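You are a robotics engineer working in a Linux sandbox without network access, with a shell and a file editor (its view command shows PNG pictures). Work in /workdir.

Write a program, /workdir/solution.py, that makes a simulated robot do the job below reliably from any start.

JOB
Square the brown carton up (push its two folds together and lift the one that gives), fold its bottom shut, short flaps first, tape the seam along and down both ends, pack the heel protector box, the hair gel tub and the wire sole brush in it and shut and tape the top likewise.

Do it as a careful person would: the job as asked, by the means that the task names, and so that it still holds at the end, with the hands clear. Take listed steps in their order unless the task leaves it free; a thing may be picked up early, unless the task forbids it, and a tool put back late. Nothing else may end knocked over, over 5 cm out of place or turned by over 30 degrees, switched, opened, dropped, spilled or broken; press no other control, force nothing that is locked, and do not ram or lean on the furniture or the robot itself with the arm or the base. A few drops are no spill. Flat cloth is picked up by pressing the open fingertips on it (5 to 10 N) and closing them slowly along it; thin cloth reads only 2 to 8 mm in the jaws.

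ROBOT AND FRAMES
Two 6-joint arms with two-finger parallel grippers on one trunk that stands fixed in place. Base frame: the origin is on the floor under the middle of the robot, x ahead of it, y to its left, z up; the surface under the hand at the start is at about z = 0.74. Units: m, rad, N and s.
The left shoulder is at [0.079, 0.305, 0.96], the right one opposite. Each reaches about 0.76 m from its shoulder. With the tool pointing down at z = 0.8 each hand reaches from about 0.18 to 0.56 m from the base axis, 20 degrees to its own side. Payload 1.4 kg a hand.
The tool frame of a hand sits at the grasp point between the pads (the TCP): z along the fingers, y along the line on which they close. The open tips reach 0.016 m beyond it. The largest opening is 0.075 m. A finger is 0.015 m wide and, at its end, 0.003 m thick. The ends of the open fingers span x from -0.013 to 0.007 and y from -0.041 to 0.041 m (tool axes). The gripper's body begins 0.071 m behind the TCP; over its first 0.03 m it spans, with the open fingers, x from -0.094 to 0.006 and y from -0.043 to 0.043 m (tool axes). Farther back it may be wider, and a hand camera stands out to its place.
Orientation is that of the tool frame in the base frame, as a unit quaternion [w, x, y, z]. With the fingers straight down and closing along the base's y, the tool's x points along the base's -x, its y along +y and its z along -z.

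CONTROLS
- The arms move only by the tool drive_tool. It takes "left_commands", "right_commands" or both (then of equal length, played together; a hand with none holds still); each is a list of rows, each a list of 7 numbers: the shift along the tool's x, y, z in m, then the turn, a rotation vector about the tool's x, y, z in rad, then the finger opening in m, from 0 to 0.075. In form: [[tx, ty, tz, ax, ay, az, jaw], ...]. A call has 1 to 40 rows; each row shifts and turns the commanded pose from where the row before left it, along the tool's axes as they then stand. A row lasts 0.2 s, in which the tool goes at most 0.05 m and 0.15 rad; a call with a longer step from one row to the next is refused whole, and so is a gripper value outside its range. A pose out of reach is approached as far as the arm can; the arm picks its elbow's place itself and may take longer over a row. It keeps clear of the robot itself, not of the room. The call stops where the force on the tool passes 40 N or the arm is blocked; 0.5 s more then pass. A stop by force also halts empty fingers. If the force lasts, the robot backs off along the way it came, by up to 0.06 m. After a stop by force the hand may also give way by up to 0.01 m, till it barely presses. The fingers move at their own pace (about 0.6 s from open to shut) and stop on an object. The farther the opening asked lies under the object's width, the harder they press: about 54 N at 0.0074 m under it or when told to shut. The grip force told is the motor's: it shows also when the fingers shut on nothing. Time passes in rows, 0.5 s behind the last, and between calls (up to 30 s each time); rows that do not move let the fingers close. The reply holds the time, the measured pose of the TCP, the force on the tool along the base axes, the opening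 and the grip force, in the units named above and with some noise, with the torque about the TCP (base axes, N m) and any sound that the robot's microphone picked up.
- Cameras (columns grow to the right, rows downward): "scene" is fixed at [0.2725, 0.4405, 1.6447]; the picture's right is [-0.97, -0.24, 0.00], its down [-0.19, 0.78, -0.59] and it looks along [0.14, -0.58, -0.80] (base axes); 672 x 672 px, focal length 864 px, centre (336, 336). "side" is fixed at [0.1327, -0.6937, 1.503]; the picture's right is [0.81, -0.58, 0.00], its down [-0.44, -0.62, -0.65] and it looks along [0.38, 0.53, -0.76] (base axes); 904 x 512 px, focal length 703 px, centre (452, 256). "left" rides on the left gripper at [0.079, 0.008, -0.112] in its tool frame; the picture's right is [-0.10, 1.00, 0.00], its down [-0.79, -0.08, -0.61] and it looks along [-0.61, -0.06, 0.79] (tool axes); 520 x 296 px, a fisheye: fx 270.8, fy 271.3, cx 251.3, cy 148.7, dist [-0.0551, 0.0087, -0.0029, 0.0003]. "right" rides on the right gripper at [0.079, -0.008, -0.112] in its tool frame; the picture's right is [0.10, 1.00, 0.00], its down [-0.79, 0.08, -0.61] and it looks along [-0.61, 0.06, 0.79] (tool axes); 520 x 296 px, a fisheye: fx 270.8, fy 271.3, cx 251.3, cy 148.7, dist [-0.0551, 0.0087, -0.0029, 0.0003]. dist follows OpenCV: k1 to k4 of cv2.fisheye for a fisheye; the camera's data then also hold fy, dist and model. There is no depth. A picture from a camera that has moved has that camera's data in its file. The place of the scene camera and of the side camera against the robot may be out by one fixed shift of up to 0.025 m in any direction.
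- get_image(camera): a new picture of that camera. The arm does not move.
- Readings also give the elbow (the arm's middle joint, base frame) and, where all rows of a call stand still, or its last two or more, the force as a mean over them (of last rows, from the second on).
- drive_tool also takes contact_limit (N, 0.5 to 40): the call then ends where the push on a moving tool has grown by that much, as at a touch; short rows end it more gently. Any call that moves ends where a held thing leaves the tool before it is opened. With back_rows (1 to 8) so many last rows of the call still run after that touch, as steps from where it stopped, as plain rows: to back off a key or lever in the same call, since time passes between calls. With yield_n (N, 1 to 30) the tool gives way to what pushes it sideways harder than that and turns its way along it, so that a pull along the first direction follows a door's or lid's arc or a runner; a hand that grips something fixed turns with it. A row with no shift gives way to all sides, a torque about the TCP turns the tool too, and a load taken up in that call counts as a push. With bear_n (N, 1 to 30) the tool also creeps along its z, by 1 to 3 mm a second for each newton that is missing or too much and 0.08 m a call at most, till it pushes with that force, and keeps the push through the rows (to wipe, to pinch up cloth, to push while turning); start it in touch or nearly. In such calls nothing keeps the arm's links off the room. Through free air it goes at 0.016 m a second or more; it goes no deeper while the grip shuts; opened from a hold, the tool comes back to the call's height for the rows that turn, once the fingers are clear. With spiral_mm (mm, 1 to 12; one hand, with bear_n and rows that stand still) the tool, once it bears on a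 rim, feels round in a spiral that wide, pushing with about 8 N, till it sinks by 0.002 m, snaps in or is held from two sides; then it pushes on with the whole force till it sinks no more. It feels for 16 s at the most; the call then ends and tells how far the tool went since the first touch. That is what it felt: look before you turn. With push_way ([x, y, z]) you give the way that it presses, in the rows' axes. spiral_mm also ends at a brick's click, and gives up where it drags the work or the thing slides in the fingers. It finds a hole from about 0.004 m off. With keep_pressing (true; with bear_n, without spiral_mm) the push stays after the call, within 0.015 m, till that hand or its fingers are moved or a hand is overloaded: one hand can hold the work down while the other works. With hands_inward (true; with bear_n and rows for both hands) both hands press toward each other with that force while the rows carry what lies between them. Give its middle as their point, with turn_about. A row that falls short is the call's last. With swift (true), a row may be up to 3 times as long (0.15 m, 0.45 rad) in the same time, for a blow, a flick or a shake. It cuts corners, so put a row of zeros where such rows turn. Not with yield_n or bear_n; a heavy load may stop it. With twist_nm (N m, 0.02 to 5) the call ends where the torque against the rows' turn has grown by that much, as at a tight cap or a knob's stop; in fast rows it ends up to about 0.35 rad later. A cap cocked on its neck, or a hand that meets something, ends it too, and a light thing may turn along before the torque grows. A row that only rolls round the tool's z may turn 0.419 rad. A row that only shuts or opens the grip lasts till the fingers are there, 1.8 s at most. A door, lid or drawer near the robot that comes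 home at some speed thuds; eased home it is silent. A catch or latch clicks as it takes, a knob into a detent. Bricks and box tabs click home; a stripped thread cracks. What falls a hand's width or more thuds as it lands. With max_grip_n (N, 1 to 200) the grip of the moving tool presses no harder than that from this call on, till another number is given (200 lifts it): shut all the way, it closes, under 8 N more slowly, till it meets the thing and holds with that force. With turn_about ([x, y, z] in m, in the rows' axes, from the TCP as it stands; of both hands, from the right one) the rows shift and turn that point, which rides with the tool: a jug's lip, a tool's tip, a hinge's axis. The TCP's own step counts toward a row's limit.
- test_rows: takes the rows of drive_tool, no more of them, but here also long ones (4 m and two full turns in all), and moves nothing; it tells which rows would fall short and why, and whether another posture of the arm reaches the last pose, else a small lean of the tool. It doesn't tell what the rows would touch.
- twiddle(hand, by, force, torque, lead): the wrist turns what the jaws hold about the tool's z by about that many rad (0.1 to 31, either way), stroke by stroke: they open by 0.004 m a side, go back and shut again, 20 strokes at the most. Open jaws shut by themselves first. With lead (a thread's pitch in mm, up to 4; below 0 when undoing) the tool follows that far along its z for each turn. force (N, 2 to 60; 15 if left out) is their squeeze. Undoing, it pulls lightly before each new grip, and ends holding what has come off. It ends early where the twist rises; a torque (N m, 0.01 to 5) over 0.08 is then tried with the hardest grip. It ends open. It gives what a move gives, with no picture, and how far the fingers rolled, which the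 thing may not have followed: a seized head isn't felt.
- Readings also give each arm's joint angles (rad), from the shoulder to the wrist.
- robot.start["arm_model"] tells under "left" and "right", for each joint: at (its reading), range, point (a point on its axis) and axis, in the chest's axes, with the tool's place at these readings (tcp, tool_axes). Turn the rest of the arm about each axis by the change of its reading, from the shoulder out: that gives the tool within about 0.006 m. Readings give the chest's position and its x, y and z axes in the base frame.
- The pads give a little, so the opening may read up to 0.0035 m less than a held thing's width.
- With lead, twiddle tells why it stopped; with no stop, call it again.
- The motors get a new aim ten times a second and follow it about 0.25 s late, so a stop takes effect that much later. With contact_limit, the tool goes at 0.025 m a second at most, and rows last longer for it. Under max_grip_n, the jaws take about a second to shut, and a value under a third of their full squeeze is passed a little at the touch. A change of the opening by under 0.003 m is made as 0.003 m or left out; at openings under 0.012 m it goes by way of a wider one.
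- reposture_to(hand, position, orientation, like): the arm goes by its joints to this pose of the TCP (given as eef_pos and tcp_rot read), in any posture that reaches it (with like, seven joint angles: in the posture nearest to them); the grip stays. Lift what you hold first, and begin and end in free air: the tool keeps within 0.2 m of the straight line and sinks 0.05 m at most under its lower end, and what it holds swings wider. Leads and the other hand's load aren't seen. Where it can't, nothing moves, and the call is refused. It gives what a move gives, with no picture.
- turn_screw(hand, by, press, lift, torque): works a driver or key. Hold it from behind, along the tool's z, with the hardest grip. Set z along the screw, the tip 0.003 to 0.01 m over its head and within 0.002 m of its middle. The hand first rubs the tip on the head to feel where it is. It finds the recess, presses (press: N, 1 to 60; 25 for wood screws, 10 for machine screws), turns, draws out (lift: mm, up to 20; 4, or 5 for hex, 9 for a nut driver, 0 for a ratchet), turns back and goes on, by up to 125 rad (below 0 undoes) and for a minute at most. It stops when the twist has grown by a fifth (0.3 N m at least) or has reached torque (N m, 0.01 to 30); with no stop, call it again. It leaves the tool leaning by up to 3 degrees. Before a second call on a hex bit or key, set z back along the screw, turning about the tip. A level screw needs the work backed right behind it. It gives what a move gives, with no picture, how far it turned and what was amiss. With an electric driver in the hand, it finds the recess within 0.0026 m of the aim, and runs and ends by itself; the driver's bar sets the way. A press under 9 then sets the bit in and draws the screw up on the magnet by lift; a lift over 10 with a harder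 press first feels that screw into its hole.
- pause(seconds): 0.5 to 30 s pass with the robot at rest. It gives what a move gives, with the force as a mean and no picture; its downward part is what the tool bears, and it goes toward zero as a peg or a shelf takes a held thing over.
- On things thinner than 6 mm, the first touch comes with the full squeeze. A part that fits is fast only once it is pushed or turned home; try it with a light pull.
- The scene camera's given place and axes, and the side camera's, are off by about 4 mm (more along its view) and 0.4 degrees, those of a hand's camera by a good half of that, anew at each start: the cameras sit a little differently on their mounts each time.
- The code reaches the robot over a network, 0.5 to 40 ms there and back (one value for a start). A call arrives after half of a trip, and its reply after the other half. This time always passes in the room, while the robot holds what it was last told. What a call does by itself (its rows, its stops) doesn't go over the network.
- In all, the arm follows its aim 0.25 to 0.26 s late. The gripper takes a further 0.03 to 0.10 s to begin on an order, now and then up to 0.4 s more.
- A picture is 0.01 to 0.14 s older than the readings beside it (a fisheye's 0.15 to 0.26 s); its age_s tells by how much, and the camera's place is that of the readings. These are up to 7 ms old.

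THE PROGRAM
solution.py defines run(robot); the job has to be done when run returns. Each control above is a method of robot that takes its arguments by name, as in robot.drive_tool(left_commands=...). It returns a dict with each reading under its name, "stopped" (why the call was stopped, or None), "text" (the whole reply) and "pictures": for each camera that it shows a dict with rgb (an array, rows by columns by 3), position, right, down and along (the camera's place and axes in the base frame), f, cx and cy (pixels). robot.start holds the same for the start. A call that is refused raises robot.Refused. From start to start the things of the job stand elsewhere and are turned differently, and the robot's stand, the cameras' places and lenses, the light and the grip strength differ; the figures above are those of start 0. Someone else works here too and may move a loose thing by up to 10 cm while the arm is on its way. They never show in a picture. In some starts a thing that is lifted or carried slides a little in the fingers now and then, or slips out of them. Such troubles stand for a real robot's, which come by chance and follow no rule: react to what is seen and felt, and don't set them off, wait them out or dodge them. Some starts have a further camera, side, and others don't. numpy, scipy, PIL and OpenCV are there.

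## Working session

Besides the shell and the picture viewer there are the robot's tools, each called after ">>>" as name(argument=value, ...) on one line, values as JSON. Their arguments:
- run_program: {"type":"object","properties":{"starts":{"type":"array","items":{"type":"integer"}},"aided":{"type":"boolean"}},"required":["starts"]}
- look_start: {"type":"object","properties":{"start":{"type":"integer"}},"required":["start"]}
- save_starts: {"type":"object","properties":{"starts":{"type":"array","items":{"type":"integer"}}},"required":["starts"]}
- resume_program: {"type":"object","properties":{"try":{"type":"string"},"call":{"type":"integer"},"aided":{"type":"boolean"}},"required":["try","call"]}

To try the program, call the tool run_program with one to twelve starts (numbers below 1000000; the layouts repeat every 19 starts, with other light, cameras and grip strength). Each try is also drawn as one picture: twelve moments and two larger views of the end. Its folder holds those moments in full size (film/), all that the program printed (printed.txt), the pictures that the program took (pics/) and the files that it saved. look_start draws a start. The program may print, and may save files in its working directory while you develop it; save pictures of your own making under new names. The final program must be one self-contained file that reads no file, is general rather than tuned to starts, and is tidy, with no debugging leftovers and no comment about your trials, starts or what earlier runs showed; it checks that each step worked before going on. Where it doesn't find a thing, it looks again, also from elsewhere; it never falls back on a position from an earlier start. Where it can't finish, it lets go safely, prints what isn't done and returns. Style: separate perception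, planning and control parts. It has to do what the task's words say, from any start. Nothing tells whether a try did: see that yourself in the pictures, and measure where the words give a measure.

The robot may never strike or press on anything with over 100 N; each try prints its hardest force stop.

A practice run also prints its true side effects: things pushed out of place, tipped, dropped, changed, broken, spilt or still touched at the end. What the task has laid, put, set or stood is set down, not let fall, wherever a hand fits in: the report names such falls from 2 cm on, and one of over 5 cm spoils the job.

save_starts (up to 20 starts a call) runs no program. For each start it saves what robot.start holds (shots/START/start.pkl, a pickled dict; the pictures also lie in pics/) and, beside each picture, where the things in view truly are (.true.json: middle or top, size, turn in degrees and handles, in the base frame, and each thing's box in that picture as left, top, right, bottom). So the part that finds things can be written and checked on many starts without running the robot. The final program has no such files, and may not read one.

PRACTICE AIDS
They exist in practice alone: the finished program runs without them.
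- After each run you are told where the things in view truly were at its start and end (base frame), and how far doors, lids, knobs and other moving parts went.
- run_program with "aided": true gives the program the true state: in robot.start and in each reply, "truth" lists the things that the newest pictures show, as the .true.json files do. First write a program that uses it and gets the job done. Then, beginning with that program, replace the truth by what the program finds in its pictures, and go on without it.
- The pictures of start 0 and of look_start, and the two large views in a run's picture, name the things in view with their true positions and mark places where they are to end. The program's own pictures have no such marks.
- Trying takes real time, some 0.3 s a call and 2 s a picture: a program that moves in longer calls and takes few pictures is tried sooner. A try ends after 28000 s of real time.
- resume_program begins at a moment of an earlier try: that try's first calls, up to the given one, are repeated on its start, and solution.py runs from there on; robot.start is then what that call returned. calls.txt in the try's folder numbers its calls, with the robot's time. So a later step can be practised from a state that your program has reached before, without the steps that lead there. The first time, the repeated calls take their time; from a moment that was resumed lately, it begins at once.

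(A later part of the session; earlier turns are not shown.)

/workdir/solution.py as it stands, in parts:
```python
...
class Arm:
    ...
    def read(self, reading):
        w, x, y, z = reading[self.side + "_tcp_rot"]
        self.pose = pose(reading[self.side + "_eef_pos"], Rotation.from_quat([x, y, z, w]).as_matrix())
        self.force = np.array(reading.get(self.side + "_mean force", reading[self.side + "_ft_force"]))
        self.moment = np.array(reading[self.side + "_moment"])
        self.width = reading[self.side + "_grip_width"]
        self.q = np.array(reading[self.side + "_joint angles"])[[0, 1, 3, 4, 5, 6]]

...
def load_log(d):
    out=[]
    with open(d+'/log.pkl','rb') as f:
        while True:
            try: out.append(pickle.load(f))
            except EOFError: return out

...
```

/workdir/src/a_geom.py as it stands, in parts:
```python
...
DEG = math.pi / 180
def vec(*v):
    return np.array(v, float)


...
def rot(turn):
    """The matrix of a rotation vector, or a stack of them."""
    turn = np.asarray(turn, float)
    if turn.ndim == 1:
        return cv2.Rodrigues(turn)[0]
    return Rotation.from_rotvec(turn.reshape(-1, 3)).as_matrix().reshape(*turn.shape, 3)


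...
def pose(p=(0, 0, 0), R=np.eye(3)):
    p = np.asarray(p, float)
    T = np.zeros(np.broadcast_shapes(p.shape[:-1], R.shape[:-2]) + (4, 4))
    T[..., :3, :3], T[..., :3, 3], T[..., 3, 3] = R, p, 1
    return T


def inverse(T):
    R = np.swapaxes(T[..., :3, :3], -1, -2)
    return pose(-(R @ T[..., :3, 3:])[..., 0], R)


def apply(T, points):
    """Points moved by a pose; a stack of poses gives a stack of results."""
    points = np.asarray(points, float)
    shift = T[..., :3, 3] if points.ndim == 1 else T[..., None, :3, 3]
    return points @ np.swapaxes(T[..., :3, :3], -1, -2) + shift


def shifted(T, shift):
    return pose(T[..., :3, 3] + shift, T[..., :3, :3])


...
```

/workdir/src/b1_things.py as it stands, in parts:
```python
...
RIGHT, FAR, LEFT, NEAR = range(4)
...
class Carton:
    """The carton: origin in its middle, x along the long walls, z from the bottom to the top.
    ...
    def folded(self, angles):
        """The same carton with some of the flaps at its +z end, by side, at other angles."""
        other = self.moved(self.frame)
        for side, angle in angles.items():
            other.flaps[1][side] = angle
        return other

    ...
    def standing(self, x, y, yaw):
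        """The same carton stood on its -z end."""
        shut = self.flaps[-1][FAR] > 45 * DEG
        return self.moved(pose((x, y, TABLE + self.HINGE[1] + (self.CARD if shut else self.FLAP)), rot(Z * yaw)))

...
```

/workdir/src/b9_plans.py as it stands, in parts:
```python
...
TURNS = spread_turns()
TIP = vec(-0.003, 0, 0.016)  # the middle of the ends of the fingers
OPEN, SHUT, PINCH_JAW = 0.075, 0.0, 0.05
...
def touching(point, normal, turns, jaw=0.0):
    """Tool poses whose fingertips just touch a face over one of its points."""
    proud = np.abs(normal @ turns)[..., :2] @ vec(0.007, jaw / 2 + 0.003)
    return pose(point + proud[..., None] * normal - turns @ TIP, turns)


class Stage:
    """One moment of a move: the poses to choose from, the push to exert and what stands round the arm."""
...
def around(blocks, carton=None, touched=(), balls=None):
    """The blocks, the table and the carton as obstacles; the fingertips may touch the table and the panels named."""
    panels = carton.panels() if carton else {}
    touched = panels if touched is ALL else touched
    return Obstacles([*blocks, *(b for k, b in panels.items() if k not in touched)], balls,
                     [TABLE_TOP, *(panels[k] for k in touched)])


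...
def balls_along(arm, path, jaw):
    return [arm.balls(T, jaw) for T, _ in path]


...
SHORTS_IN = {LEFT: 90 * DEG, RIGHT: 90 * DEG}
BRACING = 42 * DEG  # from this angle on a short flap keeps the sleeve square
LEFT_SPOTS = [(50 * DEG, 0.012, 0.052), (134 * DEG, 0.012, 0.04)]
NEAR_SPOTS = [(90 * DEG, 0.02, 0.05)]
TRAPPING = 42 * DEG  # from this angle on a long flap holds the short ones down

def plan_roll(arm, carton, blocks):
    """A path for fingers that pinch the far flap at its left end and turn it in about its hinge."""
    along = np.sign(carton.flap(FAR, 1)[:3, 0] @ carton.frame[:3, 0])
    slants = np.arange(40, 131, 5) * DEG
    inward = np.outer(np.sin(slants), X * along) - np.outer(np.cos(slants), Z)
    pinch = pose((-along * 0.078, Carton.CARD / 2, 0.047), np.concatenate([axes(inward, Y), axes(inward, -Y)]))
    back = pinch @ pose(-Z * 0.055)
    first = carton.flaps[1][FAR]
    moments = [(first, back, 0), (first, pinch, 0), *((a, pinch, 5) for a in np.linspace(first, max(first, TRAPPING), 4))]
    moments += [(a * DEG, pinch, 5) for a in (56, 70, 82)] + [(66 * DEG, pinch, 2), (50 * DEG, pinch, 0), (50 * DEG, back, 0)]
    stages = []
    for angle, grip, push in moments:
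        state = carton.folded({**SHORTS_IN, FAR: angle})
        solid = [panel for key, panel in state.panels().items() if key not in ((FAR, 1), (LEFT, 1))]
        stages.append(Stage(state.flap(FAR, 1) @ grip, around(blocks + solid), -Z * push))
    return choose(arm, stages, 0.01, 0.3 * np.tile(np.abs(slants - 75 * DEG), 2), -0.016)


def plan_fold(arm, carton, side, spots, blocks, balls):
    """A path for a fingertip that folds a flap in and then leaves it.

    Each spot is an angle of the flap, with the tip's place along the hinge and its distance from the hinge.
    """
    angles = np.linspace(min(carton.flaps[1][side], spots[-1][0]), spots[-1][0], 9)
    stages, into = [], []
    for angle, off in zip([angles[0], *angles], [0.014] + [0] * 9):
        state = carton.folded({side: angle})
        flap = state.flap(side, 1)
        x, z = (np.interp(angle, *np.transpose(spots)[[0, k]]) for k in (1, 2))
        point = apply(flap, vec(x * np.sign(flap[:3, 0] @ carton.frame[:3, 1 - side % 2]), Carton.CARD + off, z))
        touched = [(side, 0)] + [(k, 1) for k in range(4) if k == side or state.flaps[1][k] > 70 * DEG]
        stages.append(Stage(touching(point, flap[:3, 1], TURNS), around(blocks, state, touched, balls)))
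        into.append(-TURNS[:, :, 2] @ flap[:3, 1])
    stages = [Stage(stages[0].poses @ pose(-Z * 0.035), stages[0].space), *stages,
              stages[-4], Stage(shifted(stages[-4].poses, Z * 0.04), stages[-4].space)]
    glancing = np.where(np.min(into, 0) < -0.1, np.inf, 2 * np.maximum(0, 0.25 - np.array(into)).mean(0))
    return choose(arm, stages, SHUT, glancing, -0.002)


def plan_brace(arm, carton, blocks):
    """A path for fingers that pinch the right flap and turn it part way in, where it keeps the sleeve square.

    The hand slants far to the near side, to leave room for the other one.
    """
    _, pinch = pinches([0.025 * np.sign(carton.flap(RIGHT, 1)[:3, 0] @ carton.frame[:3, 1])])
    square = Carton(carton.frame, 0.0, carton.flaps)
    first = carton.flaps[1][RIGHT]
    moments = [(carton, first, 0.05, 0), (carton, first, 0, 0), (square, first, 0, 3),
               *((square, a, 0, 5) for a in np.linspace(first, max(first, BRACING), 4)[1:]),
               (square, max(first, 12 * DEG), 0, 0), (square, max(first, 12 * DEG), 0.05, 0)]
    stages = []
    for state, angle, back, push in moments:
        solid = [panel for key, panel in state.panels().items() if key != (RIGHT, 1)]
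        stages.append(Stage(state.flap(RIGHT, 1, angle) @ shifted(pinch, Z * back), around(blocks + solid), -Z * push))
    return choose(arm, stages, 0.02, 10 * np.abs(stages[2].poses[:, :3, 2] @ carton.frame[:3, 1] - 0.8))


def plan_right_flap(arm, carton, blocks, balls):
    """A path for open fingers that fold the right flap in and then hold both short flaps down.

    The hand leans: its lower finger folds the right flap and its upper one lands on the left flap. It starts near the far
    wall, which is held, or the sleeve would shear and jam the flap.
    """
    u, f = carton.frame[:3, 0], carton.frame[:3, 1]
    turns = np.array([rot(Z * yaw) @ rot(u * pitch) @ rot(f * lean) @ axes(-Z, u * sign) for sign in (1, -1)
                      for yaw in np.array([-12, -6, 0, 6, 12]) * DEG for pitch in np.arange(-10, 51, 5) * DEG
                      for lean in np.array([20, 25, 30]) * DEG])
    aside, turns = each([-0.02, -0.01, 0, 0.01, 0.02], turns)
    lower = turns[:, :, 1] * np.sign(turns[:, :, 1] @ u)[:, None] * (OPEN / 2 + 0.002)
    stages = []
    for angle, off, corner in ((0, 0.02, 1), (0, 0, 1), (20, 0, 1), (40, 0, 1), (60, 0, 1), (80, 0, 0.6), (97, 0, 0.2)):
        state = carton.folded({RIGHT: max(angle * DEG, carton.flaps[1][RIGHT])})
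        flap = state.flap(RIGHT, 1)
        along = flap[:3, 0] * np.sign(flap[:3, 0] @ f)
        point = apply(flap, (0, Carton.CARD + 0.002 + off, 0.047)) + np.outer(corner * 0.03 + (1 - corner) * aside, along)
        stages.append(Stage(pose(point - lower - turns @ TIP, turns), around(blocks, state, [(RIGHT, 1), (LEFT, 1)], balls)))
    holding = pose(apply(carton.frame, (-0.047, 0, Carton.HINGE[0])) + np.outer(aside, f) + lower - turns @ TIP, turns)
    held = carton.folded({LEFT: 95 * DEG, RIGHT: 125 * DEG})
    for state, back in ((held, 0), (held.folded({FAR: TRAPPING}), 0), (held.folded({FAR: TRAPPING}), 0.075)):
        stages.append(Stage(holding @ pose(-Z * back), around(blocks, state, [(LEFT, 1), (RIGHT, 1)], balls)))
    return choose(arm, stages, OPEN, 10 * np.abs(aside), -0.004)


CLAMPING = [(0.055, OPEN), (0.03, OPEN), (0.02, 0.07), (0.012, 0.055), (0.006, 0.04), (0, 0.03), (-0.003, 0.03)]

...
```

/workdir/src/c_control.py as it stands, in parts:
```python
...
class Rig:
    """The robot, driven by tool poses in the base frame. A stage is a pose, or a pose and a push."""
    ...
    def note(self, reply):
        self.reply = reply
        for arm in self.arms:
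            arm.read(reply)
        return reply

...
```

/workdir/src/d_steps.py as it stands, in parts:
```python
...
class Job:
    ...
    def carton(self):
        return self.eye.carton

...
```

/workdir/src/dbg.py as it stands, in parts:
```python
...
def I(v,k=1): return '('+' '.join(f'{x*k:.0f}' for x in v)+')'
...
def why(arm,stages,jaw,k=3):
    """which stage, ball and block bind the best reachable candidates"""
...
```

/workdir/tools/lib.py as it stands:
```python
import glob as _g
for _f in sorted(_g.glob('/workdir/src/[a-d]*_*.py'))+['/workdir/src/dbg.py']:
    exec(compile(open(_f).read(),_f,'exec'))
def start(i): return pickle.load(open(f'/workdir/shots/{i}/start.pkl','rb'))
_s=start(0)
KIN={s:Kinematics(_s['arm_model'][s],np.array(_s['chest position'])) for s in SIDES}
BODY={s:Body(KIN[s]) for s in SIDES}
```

>>> resume_program(try="050_start0", call=97, aided=true)

```text
start 0: the program ran to its end; ended at 158 s after 84 calls; force stops 0; side effects: carton back bottom is still touched; picture: runs/056_start0/film.png
truly, at the start (base frame, m): brown carton middle [0.43, -0.27, 0.742], turned -58.0 degrees; heel protector box middle [0.326, 0.103, 0.764], turned -165.0 degrees; brown carton inside top [0.394, -0.292, 0.808], turned -58.0 degrees; hair gel tub middle [0.406, 0.044, 0.766], turned -168.0 degrees; wire sole brush middle [0.383, -0.042, 0.761], turned -171.0 degrees; brown carton front bottom flap middle [0.361, -0.312, 0.742], turned to 0.0 degrees (shut 90.0, open 0.0); brown carton left bottom flap middle [0.346, -0.28, 0.748], turned to 0.0 degrees (shut 90.0, open 0.0); brown carton back bottom flap middle [0.429, -0.423, 0.75], turned to 0.0 degrees (shut 90.0, open 0.0); brown carton left wall middle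 [0.412, -0.24, 0.748], turned to 2.0 degrees (shut 90.0, open 0.0); brown carton back wall middle [0.498, -0.381, 0.75], turned to 178.0 degrees (shut 90.0, open 0.0); brown carton left top flap middle [0.478, -0.199, 0.748], turned to 0.0 degrees (shut 90.0, open 0.0); brown carton front top flap middle [0.499, -0.227, 0.742], turned to 0.0 degrees (shut 90.0, open 0.0); brown carton back top flap middle [0.567, -0.338, 0.75], turned to 0.0 degrees (shut 90.0, open 0.0); red tape gun middle [0.46, -0.673, 0.769], turned 5.0 degrees; goods board middle [0.366, 0.038, 0.744], turned -168.0 degrees; carton leaflet middle [0.785, -0.317, 0.873], turned -107.0 degrees
truly, at the end (base frame, m): brown carton middle [0.472, -0.177, 0.746], turned -50.0 degrees; heel protector box middle [0.326, 0.104, 0.764], turned -164.0 degrees; hair gel tub middle [0.405, 0.045, 0.766], turned -167.0 degrees; wire sole brush middle [0.379, -0.012, 0.761], turned -175.0 degrees; brown carton left bottom flap middle [0.381, -0.156, 0.82], turned to 64.2 degrees (shut 90.0, open 0.0); brown carton back bottom flap middle [0.412, -0.221, 0.886], turned to -2.6 degrees (shut 90.0, open 0.0); brown carton left wall middle [0.407, -0.095, 0.815], turned to 93.7 degrees (shut 90.0, open 0.0); brown carton back wall middle [0.473, -0.168, 0.88], turned to 86.2 degrees (shut 90.0, open 0.0); brown carton front bottom flap middle [0.41, -0.23, 0.749], turned to -2.5 degrees (shut 90.0, open 0.0); brown carton right bottom flap middle [0.476, -0.263, 0.813], turned to 69.0 degrees (shut 90.0, open 0.0); brown carton left top flap middle [0.466, -0.045, 0.811], turned to 0.7 degrees (shut 90.0, open 0.0); brown carton back top flap middle [0.535, -0.115, 0.876], turned to -1.0 degrees (shut 90.0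, open 0.0); brown carton right wall middle [0.539, -0.25, 0.811], turned to 93.7 degrees (shut 90.0, open 0.0); brown carton front top flap middle [0.534, -0.125, 0.744], turned to 3.0 degrees (shut 90.0, open 0.0); goods board middle [0.366, 0.039, 0.744], turned -167.0 degrees; brown carton right top flap middle [0.597, -0.2, 0.807], turned to -0.0 degrees (shut 90.0, open 0.0)
truly, parts that move: brown carton front bottom flap turns from 90 (shut) to 0 (open) degrees: 0 at the start, -7.1 to 0 on the way, -2.5 at the end; brown carton left bottom flap turns from 90 (shut) to 0 (open) degrees: 0 at the start, 0 to 123.2 on the way, 64.2 at the end; brown carton back bottom flap turns from 90 (shut) to 0 (open) degrees: 0 at the start, -2.6 to 25.4 on the way, -2.6 at the end; brown carton left wall turns from 90 (shut) to 0 (open) degrees: 2 at the start, 2 to 93.7 on the way, 93.7 at the end; brown carton back wall turns from 90 (shut) to 0 (open) degrees: 178 at the start, 86.2 to 178 on the way, 86.2 at the end; brown carton left top flap turns from 90 (shut) to 0 (open) degrees: 0 at the start, 0 to 1.2 on the way, 0.7 at the end; brown carton front top flap turns from 90 (shut) to 0 (open) degrees: 0 at the start, -2.5 to 3 on the way, 3 at the end; brown carton back top flap turns from 90 (shut) to 0 (open) degrees: 0 at the start, -1.9 to 3.2 on the way, -1 at the end
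me at [88.      0.4269 -0.1425  0.9872  0.2397 -0.5483  0.9977] nearest 0.0015620499351813898
[braced] c(395 -229 854) yaw-50 z(0 0 100) sk5 +(41 -1 0 0) -(-0 1 1 1) L(2 -4 1)(1 -2 1) R(0 2 -0)(3 1 7)
MARK  t 98.8 call 108
[crease] c(394 -231 855) yaw-49 z(0 -0 100) sk6 +(42 -1 11 0) -(-0 1 1 1) L(-3 4 -2)(-3 6 -2) R(1 1 -0)(0 -1 5)
[crease] c(394 -238 854) yaw-49 z(1 0 100) sk7 +(43 -2 27 -0) -(-0 -1 1 1) L(-3 1 -3)(2 -1 4) R(0 -5 -1)(1 -3 2)
[crease] c(394 -238 854) yaw-49 z(1 0 100) sk7 +(43 -3 48 -3) -(-0 -2 1 1) L(-2 3 -2)(-7 10 1) R(0 -4 -1)(3 -4 2)
[crease] c(395 -240 855) yaw-50 z(1 1 100) sk6 +(43 -2 60 -6) -(-0 -2 1 1) L(-2 2 2)(-6 10 6) R(1 -5 -1)(4 -6 1)
[crease] c(396 -242 854) yaw-50 z(0 0 100) sk5 +(43 -2 70 -7) -(-0 -1 1 1) L(4 -6 11)(-7 10 8) R(0 -8 -1)(4 -6 1)
[crease] c(392 -228 854) yaw-48 z(0 0 100) sk3 +(42 -2 100 -2) -(-0 1 1 -0) L(9 -9 -4)(-0 1 4) R(-4 10 -1)(1 -4 5)
[crease] c(393 -225 854) yaw-47 z(0 0 100) sk3 +(42 -2 115 -2) -(-0 2 1 -2) L(3 -2 -5)(0 2 1) R(-2 9 -1)(-2 -0 10)
[crease] c(394 -224 854) yaw-48 z(-0 -0 100) sk3 +(41 -2 123 -2) -(-0 3 1 -2) L(2 -1 2)(5 -6 1) R(-1 8 -1)(-5 2 9)
[creased] c(399 -228 854) yaw-51 z(0 0 100) sk4 +(18 -1 65 -1) -(-0 1 1 -1) L(-1 0 -7)(1 -1 -0) R(-2 -0 -4)(-0 0 -1)
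MARK  t 125.5 call 143
[pinch] c(401 -229 854) yaw-50 z(0 0 100) sk4 +(18 1 65 -1) -(-0 1 1 -0) L(-1 2 -3)(-2 1 7) R(-2 0 -3)(0 -0 -1)
MARK  t 134.3 call 152
(0.33, 0.0005, 0.0014)
[short] c(401 -229 854) yaw-50 z(0 0 100) sk4 +(21 1 65 -1) -(-0 1 1 -0) L(-1 1 -3)(-2 2 6) R(1 -2 -2)(6 -1 1)
[short] c(401 -229 854) yaw-50 z(0 0 100) sk4 +(33 1 65 -1) -(-0 1 1 -0) L(-1 1 -3)(-4 4 7) R(5 -5 -0)(4 -3 1)
[short] c(403 -228 854) yaw-50 z(0 0 100) sk4 +(40 1 65 -1) -(-0 2 1 -0) L(0 2 -3)(-6 7 11) R(10 -9 7)(1 -5 5)
[short] c(403 -228 854) yaw-50 z(0 0 100) sk4 +(50 0 65 -2) -(-0 3 1 -1) L(-0 1 -3)(-6 10 10) R(19 -3 14)(4 -9 15)
[short] c(402 -228 854) yaw-50 z(0 0 100) sk4 +(59 -1 65 -2) -(-0 2 1 0) L(-1 0 -4)(-9 13 12) R(23 3 20)(2 -6 15)
[short] c(394 -234 854) yaw-54 z(0 0 100) sk3 +(110 2 75 -1) -(-0 -2 1 1) L(-4 -4 -3)(-7 11 11) R(-4 -2 -3)(10 -12 5)
[roll] c(396 -227 854) yaw-46 z(0 0 100) sk3 +(111 25 75 -1) -(-0 0 1 -0) L(-2 8 3)(-6 12 12) R(-7 -2 -4)(7 -9 4)
[R off] c(406 -241 871) yaw-47 z(-19 -9 98) sk3 +(110 25 75 -1) -(-0 -1 1 2) L(-5 -12 24)(-0 2 6) R(-1 1 -3)(4 -2 0)
[rolled] c(473 -173 813) yaw-50 z(-76 -65 5) sk-4 +(69 -3 64 -2) -(-0 -1 1 3) L(-12 -10 -22)(1 -0 2) R(-2 1 -1)(-2 1 -1)
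MARK  t 157.8 call 181
TROUBLE roll
```

```bash
cd /workdir; python3 - <<'E'
exec(open('/workdir/tools/lib.py').read())
import glob
for d in sorted(glob.glob('runs/0[1-4]*')):
    try: lg=load_log(d)
    except Exception as e: continue
    v=[(l['truth'].get('brown carton left bottom flap',{}).get('now'),l['truth'].get('brown carton right bottom flap',{}).get('now'),round(l['right']['w'],3)) for l in lg]
    m=[x for x in v if max(x[0] or 0,x[1] or 0)>118]
    if m: print(d,m[:8])
E
grep -l "plan_crease(" runs/*/solution.py | head -3; sed -n 40,50p exp/close.py
```

```text
runs/022_start15 [(127.8, 119.4, 0.0), (156.0, 149.8, 0.0)]
runs/026_start15 [(130.8, 77.8, 0.055), (146.1, 77.7, 0.026), (81.9, 127.4, 0.055), (81.9, 144.8, 0.027)]
runs/026_start15/solution.py
runs/027_start15/solution.py
runs/028_start15/solution.py
    cc=c.folded({side:120*DEG}); sp=Obstacles(blocks+[b for k,b in cc.panels().items() if k not in ((side,1),(side,0))])
    at=lambda inward,h: pose(apply(W,[0,-inward,Carton.HINGE[0]+h])+np.outer(off,f)-turns@TIP,turns)
    out=choose(arm,[Stage(at(*k),sp) for k in ((0.014,0.055),(0.014,-depth),(0.0,-depth))],0.055,0.3*(1+turns[:,2,2])); print('crease',arm.note,end=' ')
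    return out
def plan_both_long(L,R,c,blocks,A=np.array([0,15,30,45,60,75,90])*DEG):
    both=lambda a: c.folded({NEAR:a,FAR:a,LEFT:90*DEG,RIGHT:90*DEG}); force=lambda a: 3+2*a
    far=plan_fold(R,c,blocks,FAR,A,state=both,radius=0.045,force=force); print('far',R.note,end=' ')
    near=plan_fold(L,c,blocks,NEAR,A,state=both,radius=0.045,force=force,balls=balls_of(R,far),least=-0.01); print('near',L.note)
    return near,far
def plan_roll(arm,c,blocks,side,angles=np.array([0,15,30,45,60,76])*DEG,push=8):
    """pinch a long flap near its left end and turn it in"""
```

```bash
cd /workdir
python3 - <<'E'
s=open('src/b9_plans.py').read()
old=s[s.index("def plan_fold("):s.index("def plan_brace(")]
new='''def plan_fold(arm, carton, side, spots, blocks, others):
    """A path for a fingertip that folds a flap in, turning a little with it, and then leaves it.

    Each spot is an angle of the flap, with the tip's place along the hinge and its distance from the hinge.
    For each of the nine steps, others holds the balls of the other arm.
    """
    angles = np.linspace(min(carton.flaps[1][side], spots[-1][0]), spots[-1][0], 9)
    stages, into = [], []
    for angle, off, balls in zip([angles[0], *angles], [0.014] + [0] * 9, [others[0], *others]):
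        state = carton.folded({side: angle})
        flap = state.flap(side, 1)
        turns = rot(flap[:3, 0] * 0.3 * (angle - angles[4])) @ TURNS
        x, z = (np.interp(angle, *np.transpose(spots)[[0, k]]) for k in (1, 2))
        point = apply(flap, vec(x * np.sign(flap[:3, 0] @ carton.frame[:3, 1 - side % 2]), Carton.CARD + off, z))
        touched = [(side, 0)] + [(k, 1) for k in range(4) if k == side or state.flaps[1][k] > 70 * DEG]
        stages.append(Stage(touching(point, flap[:3, 1], turns), around(blocks, state, touched, balls)))
        into.append(-turns[:, :, 2] @ flap[:3, 1])
    stages = [Stage(stages[0].poses @ pose(-Z * 0.035), stages[0].space), *stages,
              stages[-4], Stage(shifted(stages[-4].poses, Z * 0.04), stages[-4].space)]
    glancing = np.where(np.min(into, 0) < 0.1, np.inf, 2 * np.maximum(0, 0.3 - np.array(into)).mean(0))
    return choose(arm, stages, SHUT, glancing, -0.002)


'''
s=s.replace(old,new)
s=s.replace("(square, max(first, 12 * DEG), 0, 0), (square, max(first, 12 * DEG), 0.05, 0)]","*((square, max(first, 15 * DEG), *rest) for rest in ((0, 5), (0, 0), (0.05, 0)))]")
s=s.replace("(134 * DEG, 0.012, 0.04)]","(144 * DEG, 0.012, 0.042)]").replace("TRAPPING = 42","TRAPPING = 54")
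s=s.replace('''*((a, pinch, 5) for a in np.linspace(first, max(first, TRAPPING), 4))]
    moments += [(a * DEG, pinch, 5) for a in (56, 70, 82)] + [(66 * DEG, pinch, 2),''','''*((a, pinch, 10) for a in np.linspace(first, max(first, TRAPPING), 4))]
    moments += [(a * DEG, pinch, 10) for a in (64, 74, 82)] + [(66 * DEG, pinch, 4),''')
old=s[s.index("    for angle, off, corner in ((0, 0.02, 1)"):s.index("CLAMPING = ")]
new='''    for angle, off, corner in ((0, 0.02, 1), (0, 0, 1), (20, 0, 1), (40, 0, 1), (60, 0, 1), (80, 0, 0.6), (100, 0, 0.2)):
        state = carton.folded({RIGHT: max(angle * DEG, carton.flaps[1][RIGHT])})
        flap = state.flap(RIGHT, 1)
        along = flap[:3, 0] * np.sign(flap[:3, 0] @ f)
        point = apply(flap, (0, Carton.CARD + 0.002 + off, 0.049)) + np.outer(corner * 0.03 + (1 - corner) * aside, along)
        stages.append(Stage(pose(point - lower - turns @ TIP, turns), around(blocks, state, [(RIGHT, 1), (LEFT, 1)], balls)))
    held = carton.folded({LEFT: 95 * DEG, RIGHT: 130 * DEG})
    for x, z, far in ((-0.03, 0.02, 0), (-0.048, 0.02, 0), (-0.048, -0.002, 0), (-0.048, -0.002, TRAPPING)):
        upper = apply(carton.frame, (x, 0, Carton.HINGE[0] + z)) + np.outer(aside, f)
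        stages.append(Stage(pose(upper + lower - turns @ TIP, turns), around(blocks, held.folded({FAR: far}), [(LEFT, 1), (RIGHT, 1)], balls)))
    stages.append(Stage(stages[-1].poses @ pose(-Z * 0.08), stages[-1].space))
    return choose(arm, stages, OPEN, 10 * np.abs(aside), -0.004)


'''
s=s.replace(old,new).replace("np.array([20, 25, 30]) * DEG])","np.array([25, 30]) * DEG])")
open('src/b9_plans.py','w').write(s)
E
cat > tmp/t.py <<'E'
exec(open('/workdir/tools/lib.py').read())
import time
class Rb: start=start(15)
rig=Rig(Rb); L,R=rig.arms
_ch=choose
def choose(arm,stages,jaw,cost=0.0,least=0.0):
    out=_ch(arm,stages,jaw,cost,least)
    if out is None or (arm.note[1]<0.004 and VERB):
        ok=np.isfinite(np.broadcast_to(cost,len(stages[0].poses)))
        why(arm,[Stage(s.poses[ok],s.space,s.push) for s in stages],jaw,1)
    return out
def show(a,p,c,i=1):
    T=c.frame[:3,:3].T@p[i][0][:3,:3]; return f"z{I(T[:,2],100)} x{I(T[:,0],100)} at{I(apply(inverse(c.frame),apply(p[i][0],TIP)),1000)}"
VERB=1
for x,y,yaw in ((0.40,-0.22,-56),(0.40,-0.16,-56),(0.395,-0.229,-49),(0.42,-0.2,-66)):
    c=Carton(np.eye(4),8*DEG).standing(x,y,yaw*DEG); t=time.time()
    q=plan_brace(R,c,[]); print(x,y,yaw,'brace',q and (R.note))
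    c.skew=0.04
    p=q and plan_fold(L,c,LEFT,LEFT_SPOTS,[],[R.balls(q[5 if k<5 else 6][0],0.004) for k in range(9)]); print('    crease',p and (L.note,show(L,p,c),show(L,p,c,10)))
    c=c.folded({LEFT:82*DEG,RIGHT:18*DEG}); r=plan_roll(L,c,[]); print('    roll',r and L.note)
    b=np.vstack(balls_along(L,r[2:6:3],0.004)); q=plan_right_flap(R,c,[],b); print('    right',q and (R.note,show(R,q,c,9)))
    p=plan_fold(R,c.folded({**SHORTS_IN,FAR:80*DEG}),NEAR,NEAR_SPOTS,[],[L.balls(r[8][0],0.004)]*9); print('    near',p and (R.note,show(R,p,c)))
    VERB=0
E
python3 tmp/t.py
```

```text
0.4 -0.22 -56 brace (0.52, 0.0137, 0.016)
    crease ((0.63, 0.0076, 0.0076), 'z(86 41 -30) x(29 -88 -37) at(-121 13 96)', 'z(43 43 -79) x(-5 -87 -50) at(-68 11 15)')
 z (56 -83 -0) x (82 55 -14) rooms (50 44 44 43 33 18 9 -0 -6 7 22 31) ball,block 33 5 (-6)
    roll (0.33, -0.0079, -0.0056)
 z (20 54 -82) x (-84 -34 -42) rooms (35 32 32 31 27 26 19 8 8 6 -1 -1) ball,block 25 4 (-1)
    right ((0.3, -0.0009, -0.0009), 'z(-33 46 -82) x(-19 -89 -42) at(-12 -1 27)')
    near ((0.31, 0.0271, 0.041), 'z(-38 83 -40) x(-46 -55 -70) at(17 -87 98)')
0.4 -0.16 -56 brace (0.6, 0.0137, 0.0159)
    crease ((0.4, 0.0067, 0.0067), 'z(83 -37 -43) x(29 93 -24) at(-120 13 96)', 'z(31 -35 -89) x(6 94 -35) at(-69 11 15)')
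    roll (0.17, -0.0079, -0.0073)
    right ((0.42, -0.0009, -0.0009), 'z(-33 46 -82) x(-19 -89 -42) at(-12 -1 27)')
    near ((0.64, 0.0203, 0.0397), 'z(63 48 -61) x(-14 -71 -69) at(17 -89 98)')
0.395 -0.229 -49 brace (0.5, 0.0137, 0.016)
    crease ((0.69, 0.0103, 0.0103), 'z(86 -28 -41) x(17 94 -29) at(-119 13 96)', 'z(34 -26 -90) x(-7 95 -30) at(-68 11 15)')
    roll (0.34, -0.0079, -0.0056)
    right ((0.28, -0.0038, -0.0009), 'z(-37 56 -74) x(-9 -81 -57) at(-11 6 29)')
    near ((0.41, 0.0242, 0.041), 'z(-20 82 -53) x(-48 39 79) at(17 -87 98)')
0.42 -0.2 -66 brace (0.63, 0.0137, 0.0159)
    crease ((0.4, 0.0092, 0.0092), 'z(88 -25 -41) x(13 94 -30) at(-119 13 96)', 'z(36 -23 -90) x(-10 95 -28) at(-68 11 15)')
    roll (0.25, -0.0079, -0.0056)
    right ((0.46, -0.0009, -0.0009), 'z(-33 46 -82) x(-19 -89 -42) at(-12 -1 27)')
    near ((0.47, 0.0275, 0.0396), 'z(44 70 -56) x(0 -62 -78) at(17 -88 98)')
```

```bash
cd /workdir && wc -l src/*.py exp/*.py && cat src/d_steps.py
```

```text
  170 src/a_geom.py
   62 src/b0_camera.py
   91 src/b1_things.py
  143 src/b8_space.py
  297 src/b9_plans.py
  189 src/c_control.py
  137 src/d_steps.py
  192 src/dbg.py
   24 exp/clasp_old.py
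   95 exp/close.py
   15 exp/e1.py
   17 exp/e2.py
   10 exp/e3.py
   23 exp/f1.py
   33 exp/f2.py
   29 exp/f3.py
   18 exp/f4.py
   24 exp/g1.py
   26 exp/g2.py
   25 exp/gun.py
   19 exp/h1.py
    4 exp/j1.py
    4 exp/j2.py
   20 exp/p1.py
   15 exp/s1.py
   17 exp/s2.py
   20 exp/t1.py
   24 exp/t2.py
   18 exp/t3.py
 1761 total


# =============================================================================
# The job, step by step
# =============================================================================

PARKS = {"left": pose((0.26, 0.44, 1.0), hand(0.5)), "right": pose((0.24, -0.55, 1.0), hand(-0.9))}
SQUARING_YAW, TIPPING_YAW, TAPING_YAW = np.array([-100, -108, -56]) * DEG


def part(paths, first, last=None):
    return {arm: path[first:last] for arm, path in paths.items()}


class Job:
    def __init__(self, rig, eye):
        self.rig, self.eye = rig, eye
        self.left, self.right = rig.arms

    @property
    def carton(self):
        return self.eye.carton

    def solids(self):
        return [TABLE_TOP, *self.eye.blocks(), *self.carton.panels().values()]

    def park(self, *arms):
        for arm in arms or self.rig.arms:
            self.rig.travel(arm, PARKS[arm.side], self.solids())

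    def approach(self, paths, *jaws):
        """Bring the hands to the first stages of their paths."""
        for (arm, path), jaw in zip(paths.items(), jaws):
            self.rig.travel(arm, path[0][0], self.solids(), jaw)
        for arm in paths:
            self.rig.settle(arm)

    # ----- the carton as a whole

    def carry(self, goals):
        """Take the carton by a flap to the first of these places that a hand can reach."""
        rig, blocks = self.rig, self.eye.blocks()
        plans = ((arm, goal, plan_carry(arm, self.carton, goal.frame, blocks, rig.other(arm).balls()))
                 for goal in goals for arm in rig.arms)
        arm, goal, path = next((plan for plan in plans if plan[2]), (None, None, None))
        if path is None:
            raise Trouble("no hand can carry the carton on")
        DBG('carry', arm.side, cs(goal), arm.note)
        self.approach({arm: path}, PINCH_JAW)
        rig.move(arm, path[1], speed=0.06)
        SHOW('in')
        rig.grip(arm, SHUT)
        SHOW('pinch')
        rig.move(arm, path[2], speed=0.08, spin=0.4)
        SHOW('lift')
        rig.move(arm, *path[3:-2], speed=0.1, spin=0.5)
        rig.settle(arm)
        SHOW('turned')
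        rig.move(arm, path[-2], speed=0.05)
        SHOW('down')
        rig.grip(arm, PINCH_JAW)
        rig.move(arm, path[-1], speed=0.08)
        self.eye.look(goal)
        SHOW('free')

    # ----- the flaps

    def fold_flaps(self):
        left, right, rig, blocks = self.left, self.right, self.rig, self.eye.blocks()
        brace = plan_brace(right, self.carton, blocks)
        self.approach({right: brace}, 0.03)
        rig.move(right, brace[1], speed=0.06)
        rig.settle(right)
        rig.grip(right, SHUT)
        rig.move(right, *brace[2:6], speed=0.06, spin=0.4)
        self.eye.look(self.carton.folded({RIGHT: BRACING}))
        SHOW('braced'); MARK()
        crease = plan_fold(left, self.carton, LEFT, LEFT_SPOTS, blocks, right.balls())
        self.approach({left: crease}, SHUT)
        rig.move(left, *crease[1:3], speed=0.06)
        for stage in crease[3:11]:
            rig.creep({left: [stage], right: brace[5:6]}, most=12, tries=2)
            SHOW('crease')
        left.trim = right.trim = np.zeros(6)
        rig.move(left, *crease[11:], speed=0.08)
        rig.move(right, brace[6], speed=0.08, spin=0.5)
        rig.grip(right, 0.03)
        rig.move(right, brace[7], speed=0.08)
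        self.eye.look(self.carton.folded({LEFT: 78 * DEG, RIGHT: 18 * DEG}))
        SHOW('creased'); MARK()
        if self.carton.flaps[1][LEFT] < 0.9: raise Trouble('crease')
        roll = plan_roll(left, self.carton, blocks)
        self.approach({left: roll}, 0.03)
        rig.move(left, roll[1], speed=0.06)
        rig.grip(left, SHUT)
        rig.move(left, roll[2])
        self.eye.look()
        SHOW('pinch'); MARK()
        hold = plan_right_flap(right, self.carton, blocks, np.vstack(balls_along(left, roll[2:6:3], 0.004)))
        DBG(right.note)
        self.approach({right: hold}, OPEN)
        for stage in hold[2:8]:
            rig.creep({right: [stage], left: [roll[2]]}, most=10, tries=2)
            SHOW('short')
        if max(abs(right.lag)) > 0.015: raise Trouble('jam')
        left.trim = np.zeros(6)
        rig.move(left, *roll[3:6], speed=0.06, spin=0.4)
        SHOW('roll')
        right.trim = np.zeros(6)
        rig.move(right, hold[-1], speed=0.06)
        SHOW('R off')
        rig.move(right, shifted(right.aim, Z * 0.04 + self.carton.frame[:3, 0] * 0.04))
        rig.move(left, *roll[6:9], speed=0.06, spin=0.4)
        self.eye.look(self.carton.folded({**SHORTS_IN, FAR: 80 * DEG}))
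        SHOW('rolled'); MARK()
        if self.carton.flaps[1][FAR] < 0.9: raise Trouble('roll')
        near = plan_fold(right, self.carton, NEAR, NEAR_SPOTS, blocks, left.balls())
        DBG(right.note)
        self.approach({right: near}, SHUT)
        rig.move(right, *near[1:3], speed=0.06)
        for stage in near[3:11]:
            rig.creep({right: [stage]}, most=14)
            SHOW('near')
        right.trim = np.zeros(6)
        rig.move(right, *near[11:], speed=0.06)
        rig.move(left, *roll[9:11], speed=0.06, spin=0.4)
        rig.grip(left, 0.016)
        rig.move(left, roll[11], speed=0.06)
        self.eye.look(self.carton.folded({FAR: 48 * DEG, NEAR: 52 * DEG}))
        SHOW('let go'); MARK()

    def clamp(self):
        path = plan_clamp(self.left, self.carton, self.eye.blocks())
        self.approach({self.left: path}, OPEN)
        for stage, (_, jaw) in zip(path[1:], CLAMPING[1:]):
            self.rig.creep({self.left: [stage]}, most=22, jaws={self.left: [jaw]}, near=0.004)
            SHOW('clamp')
```

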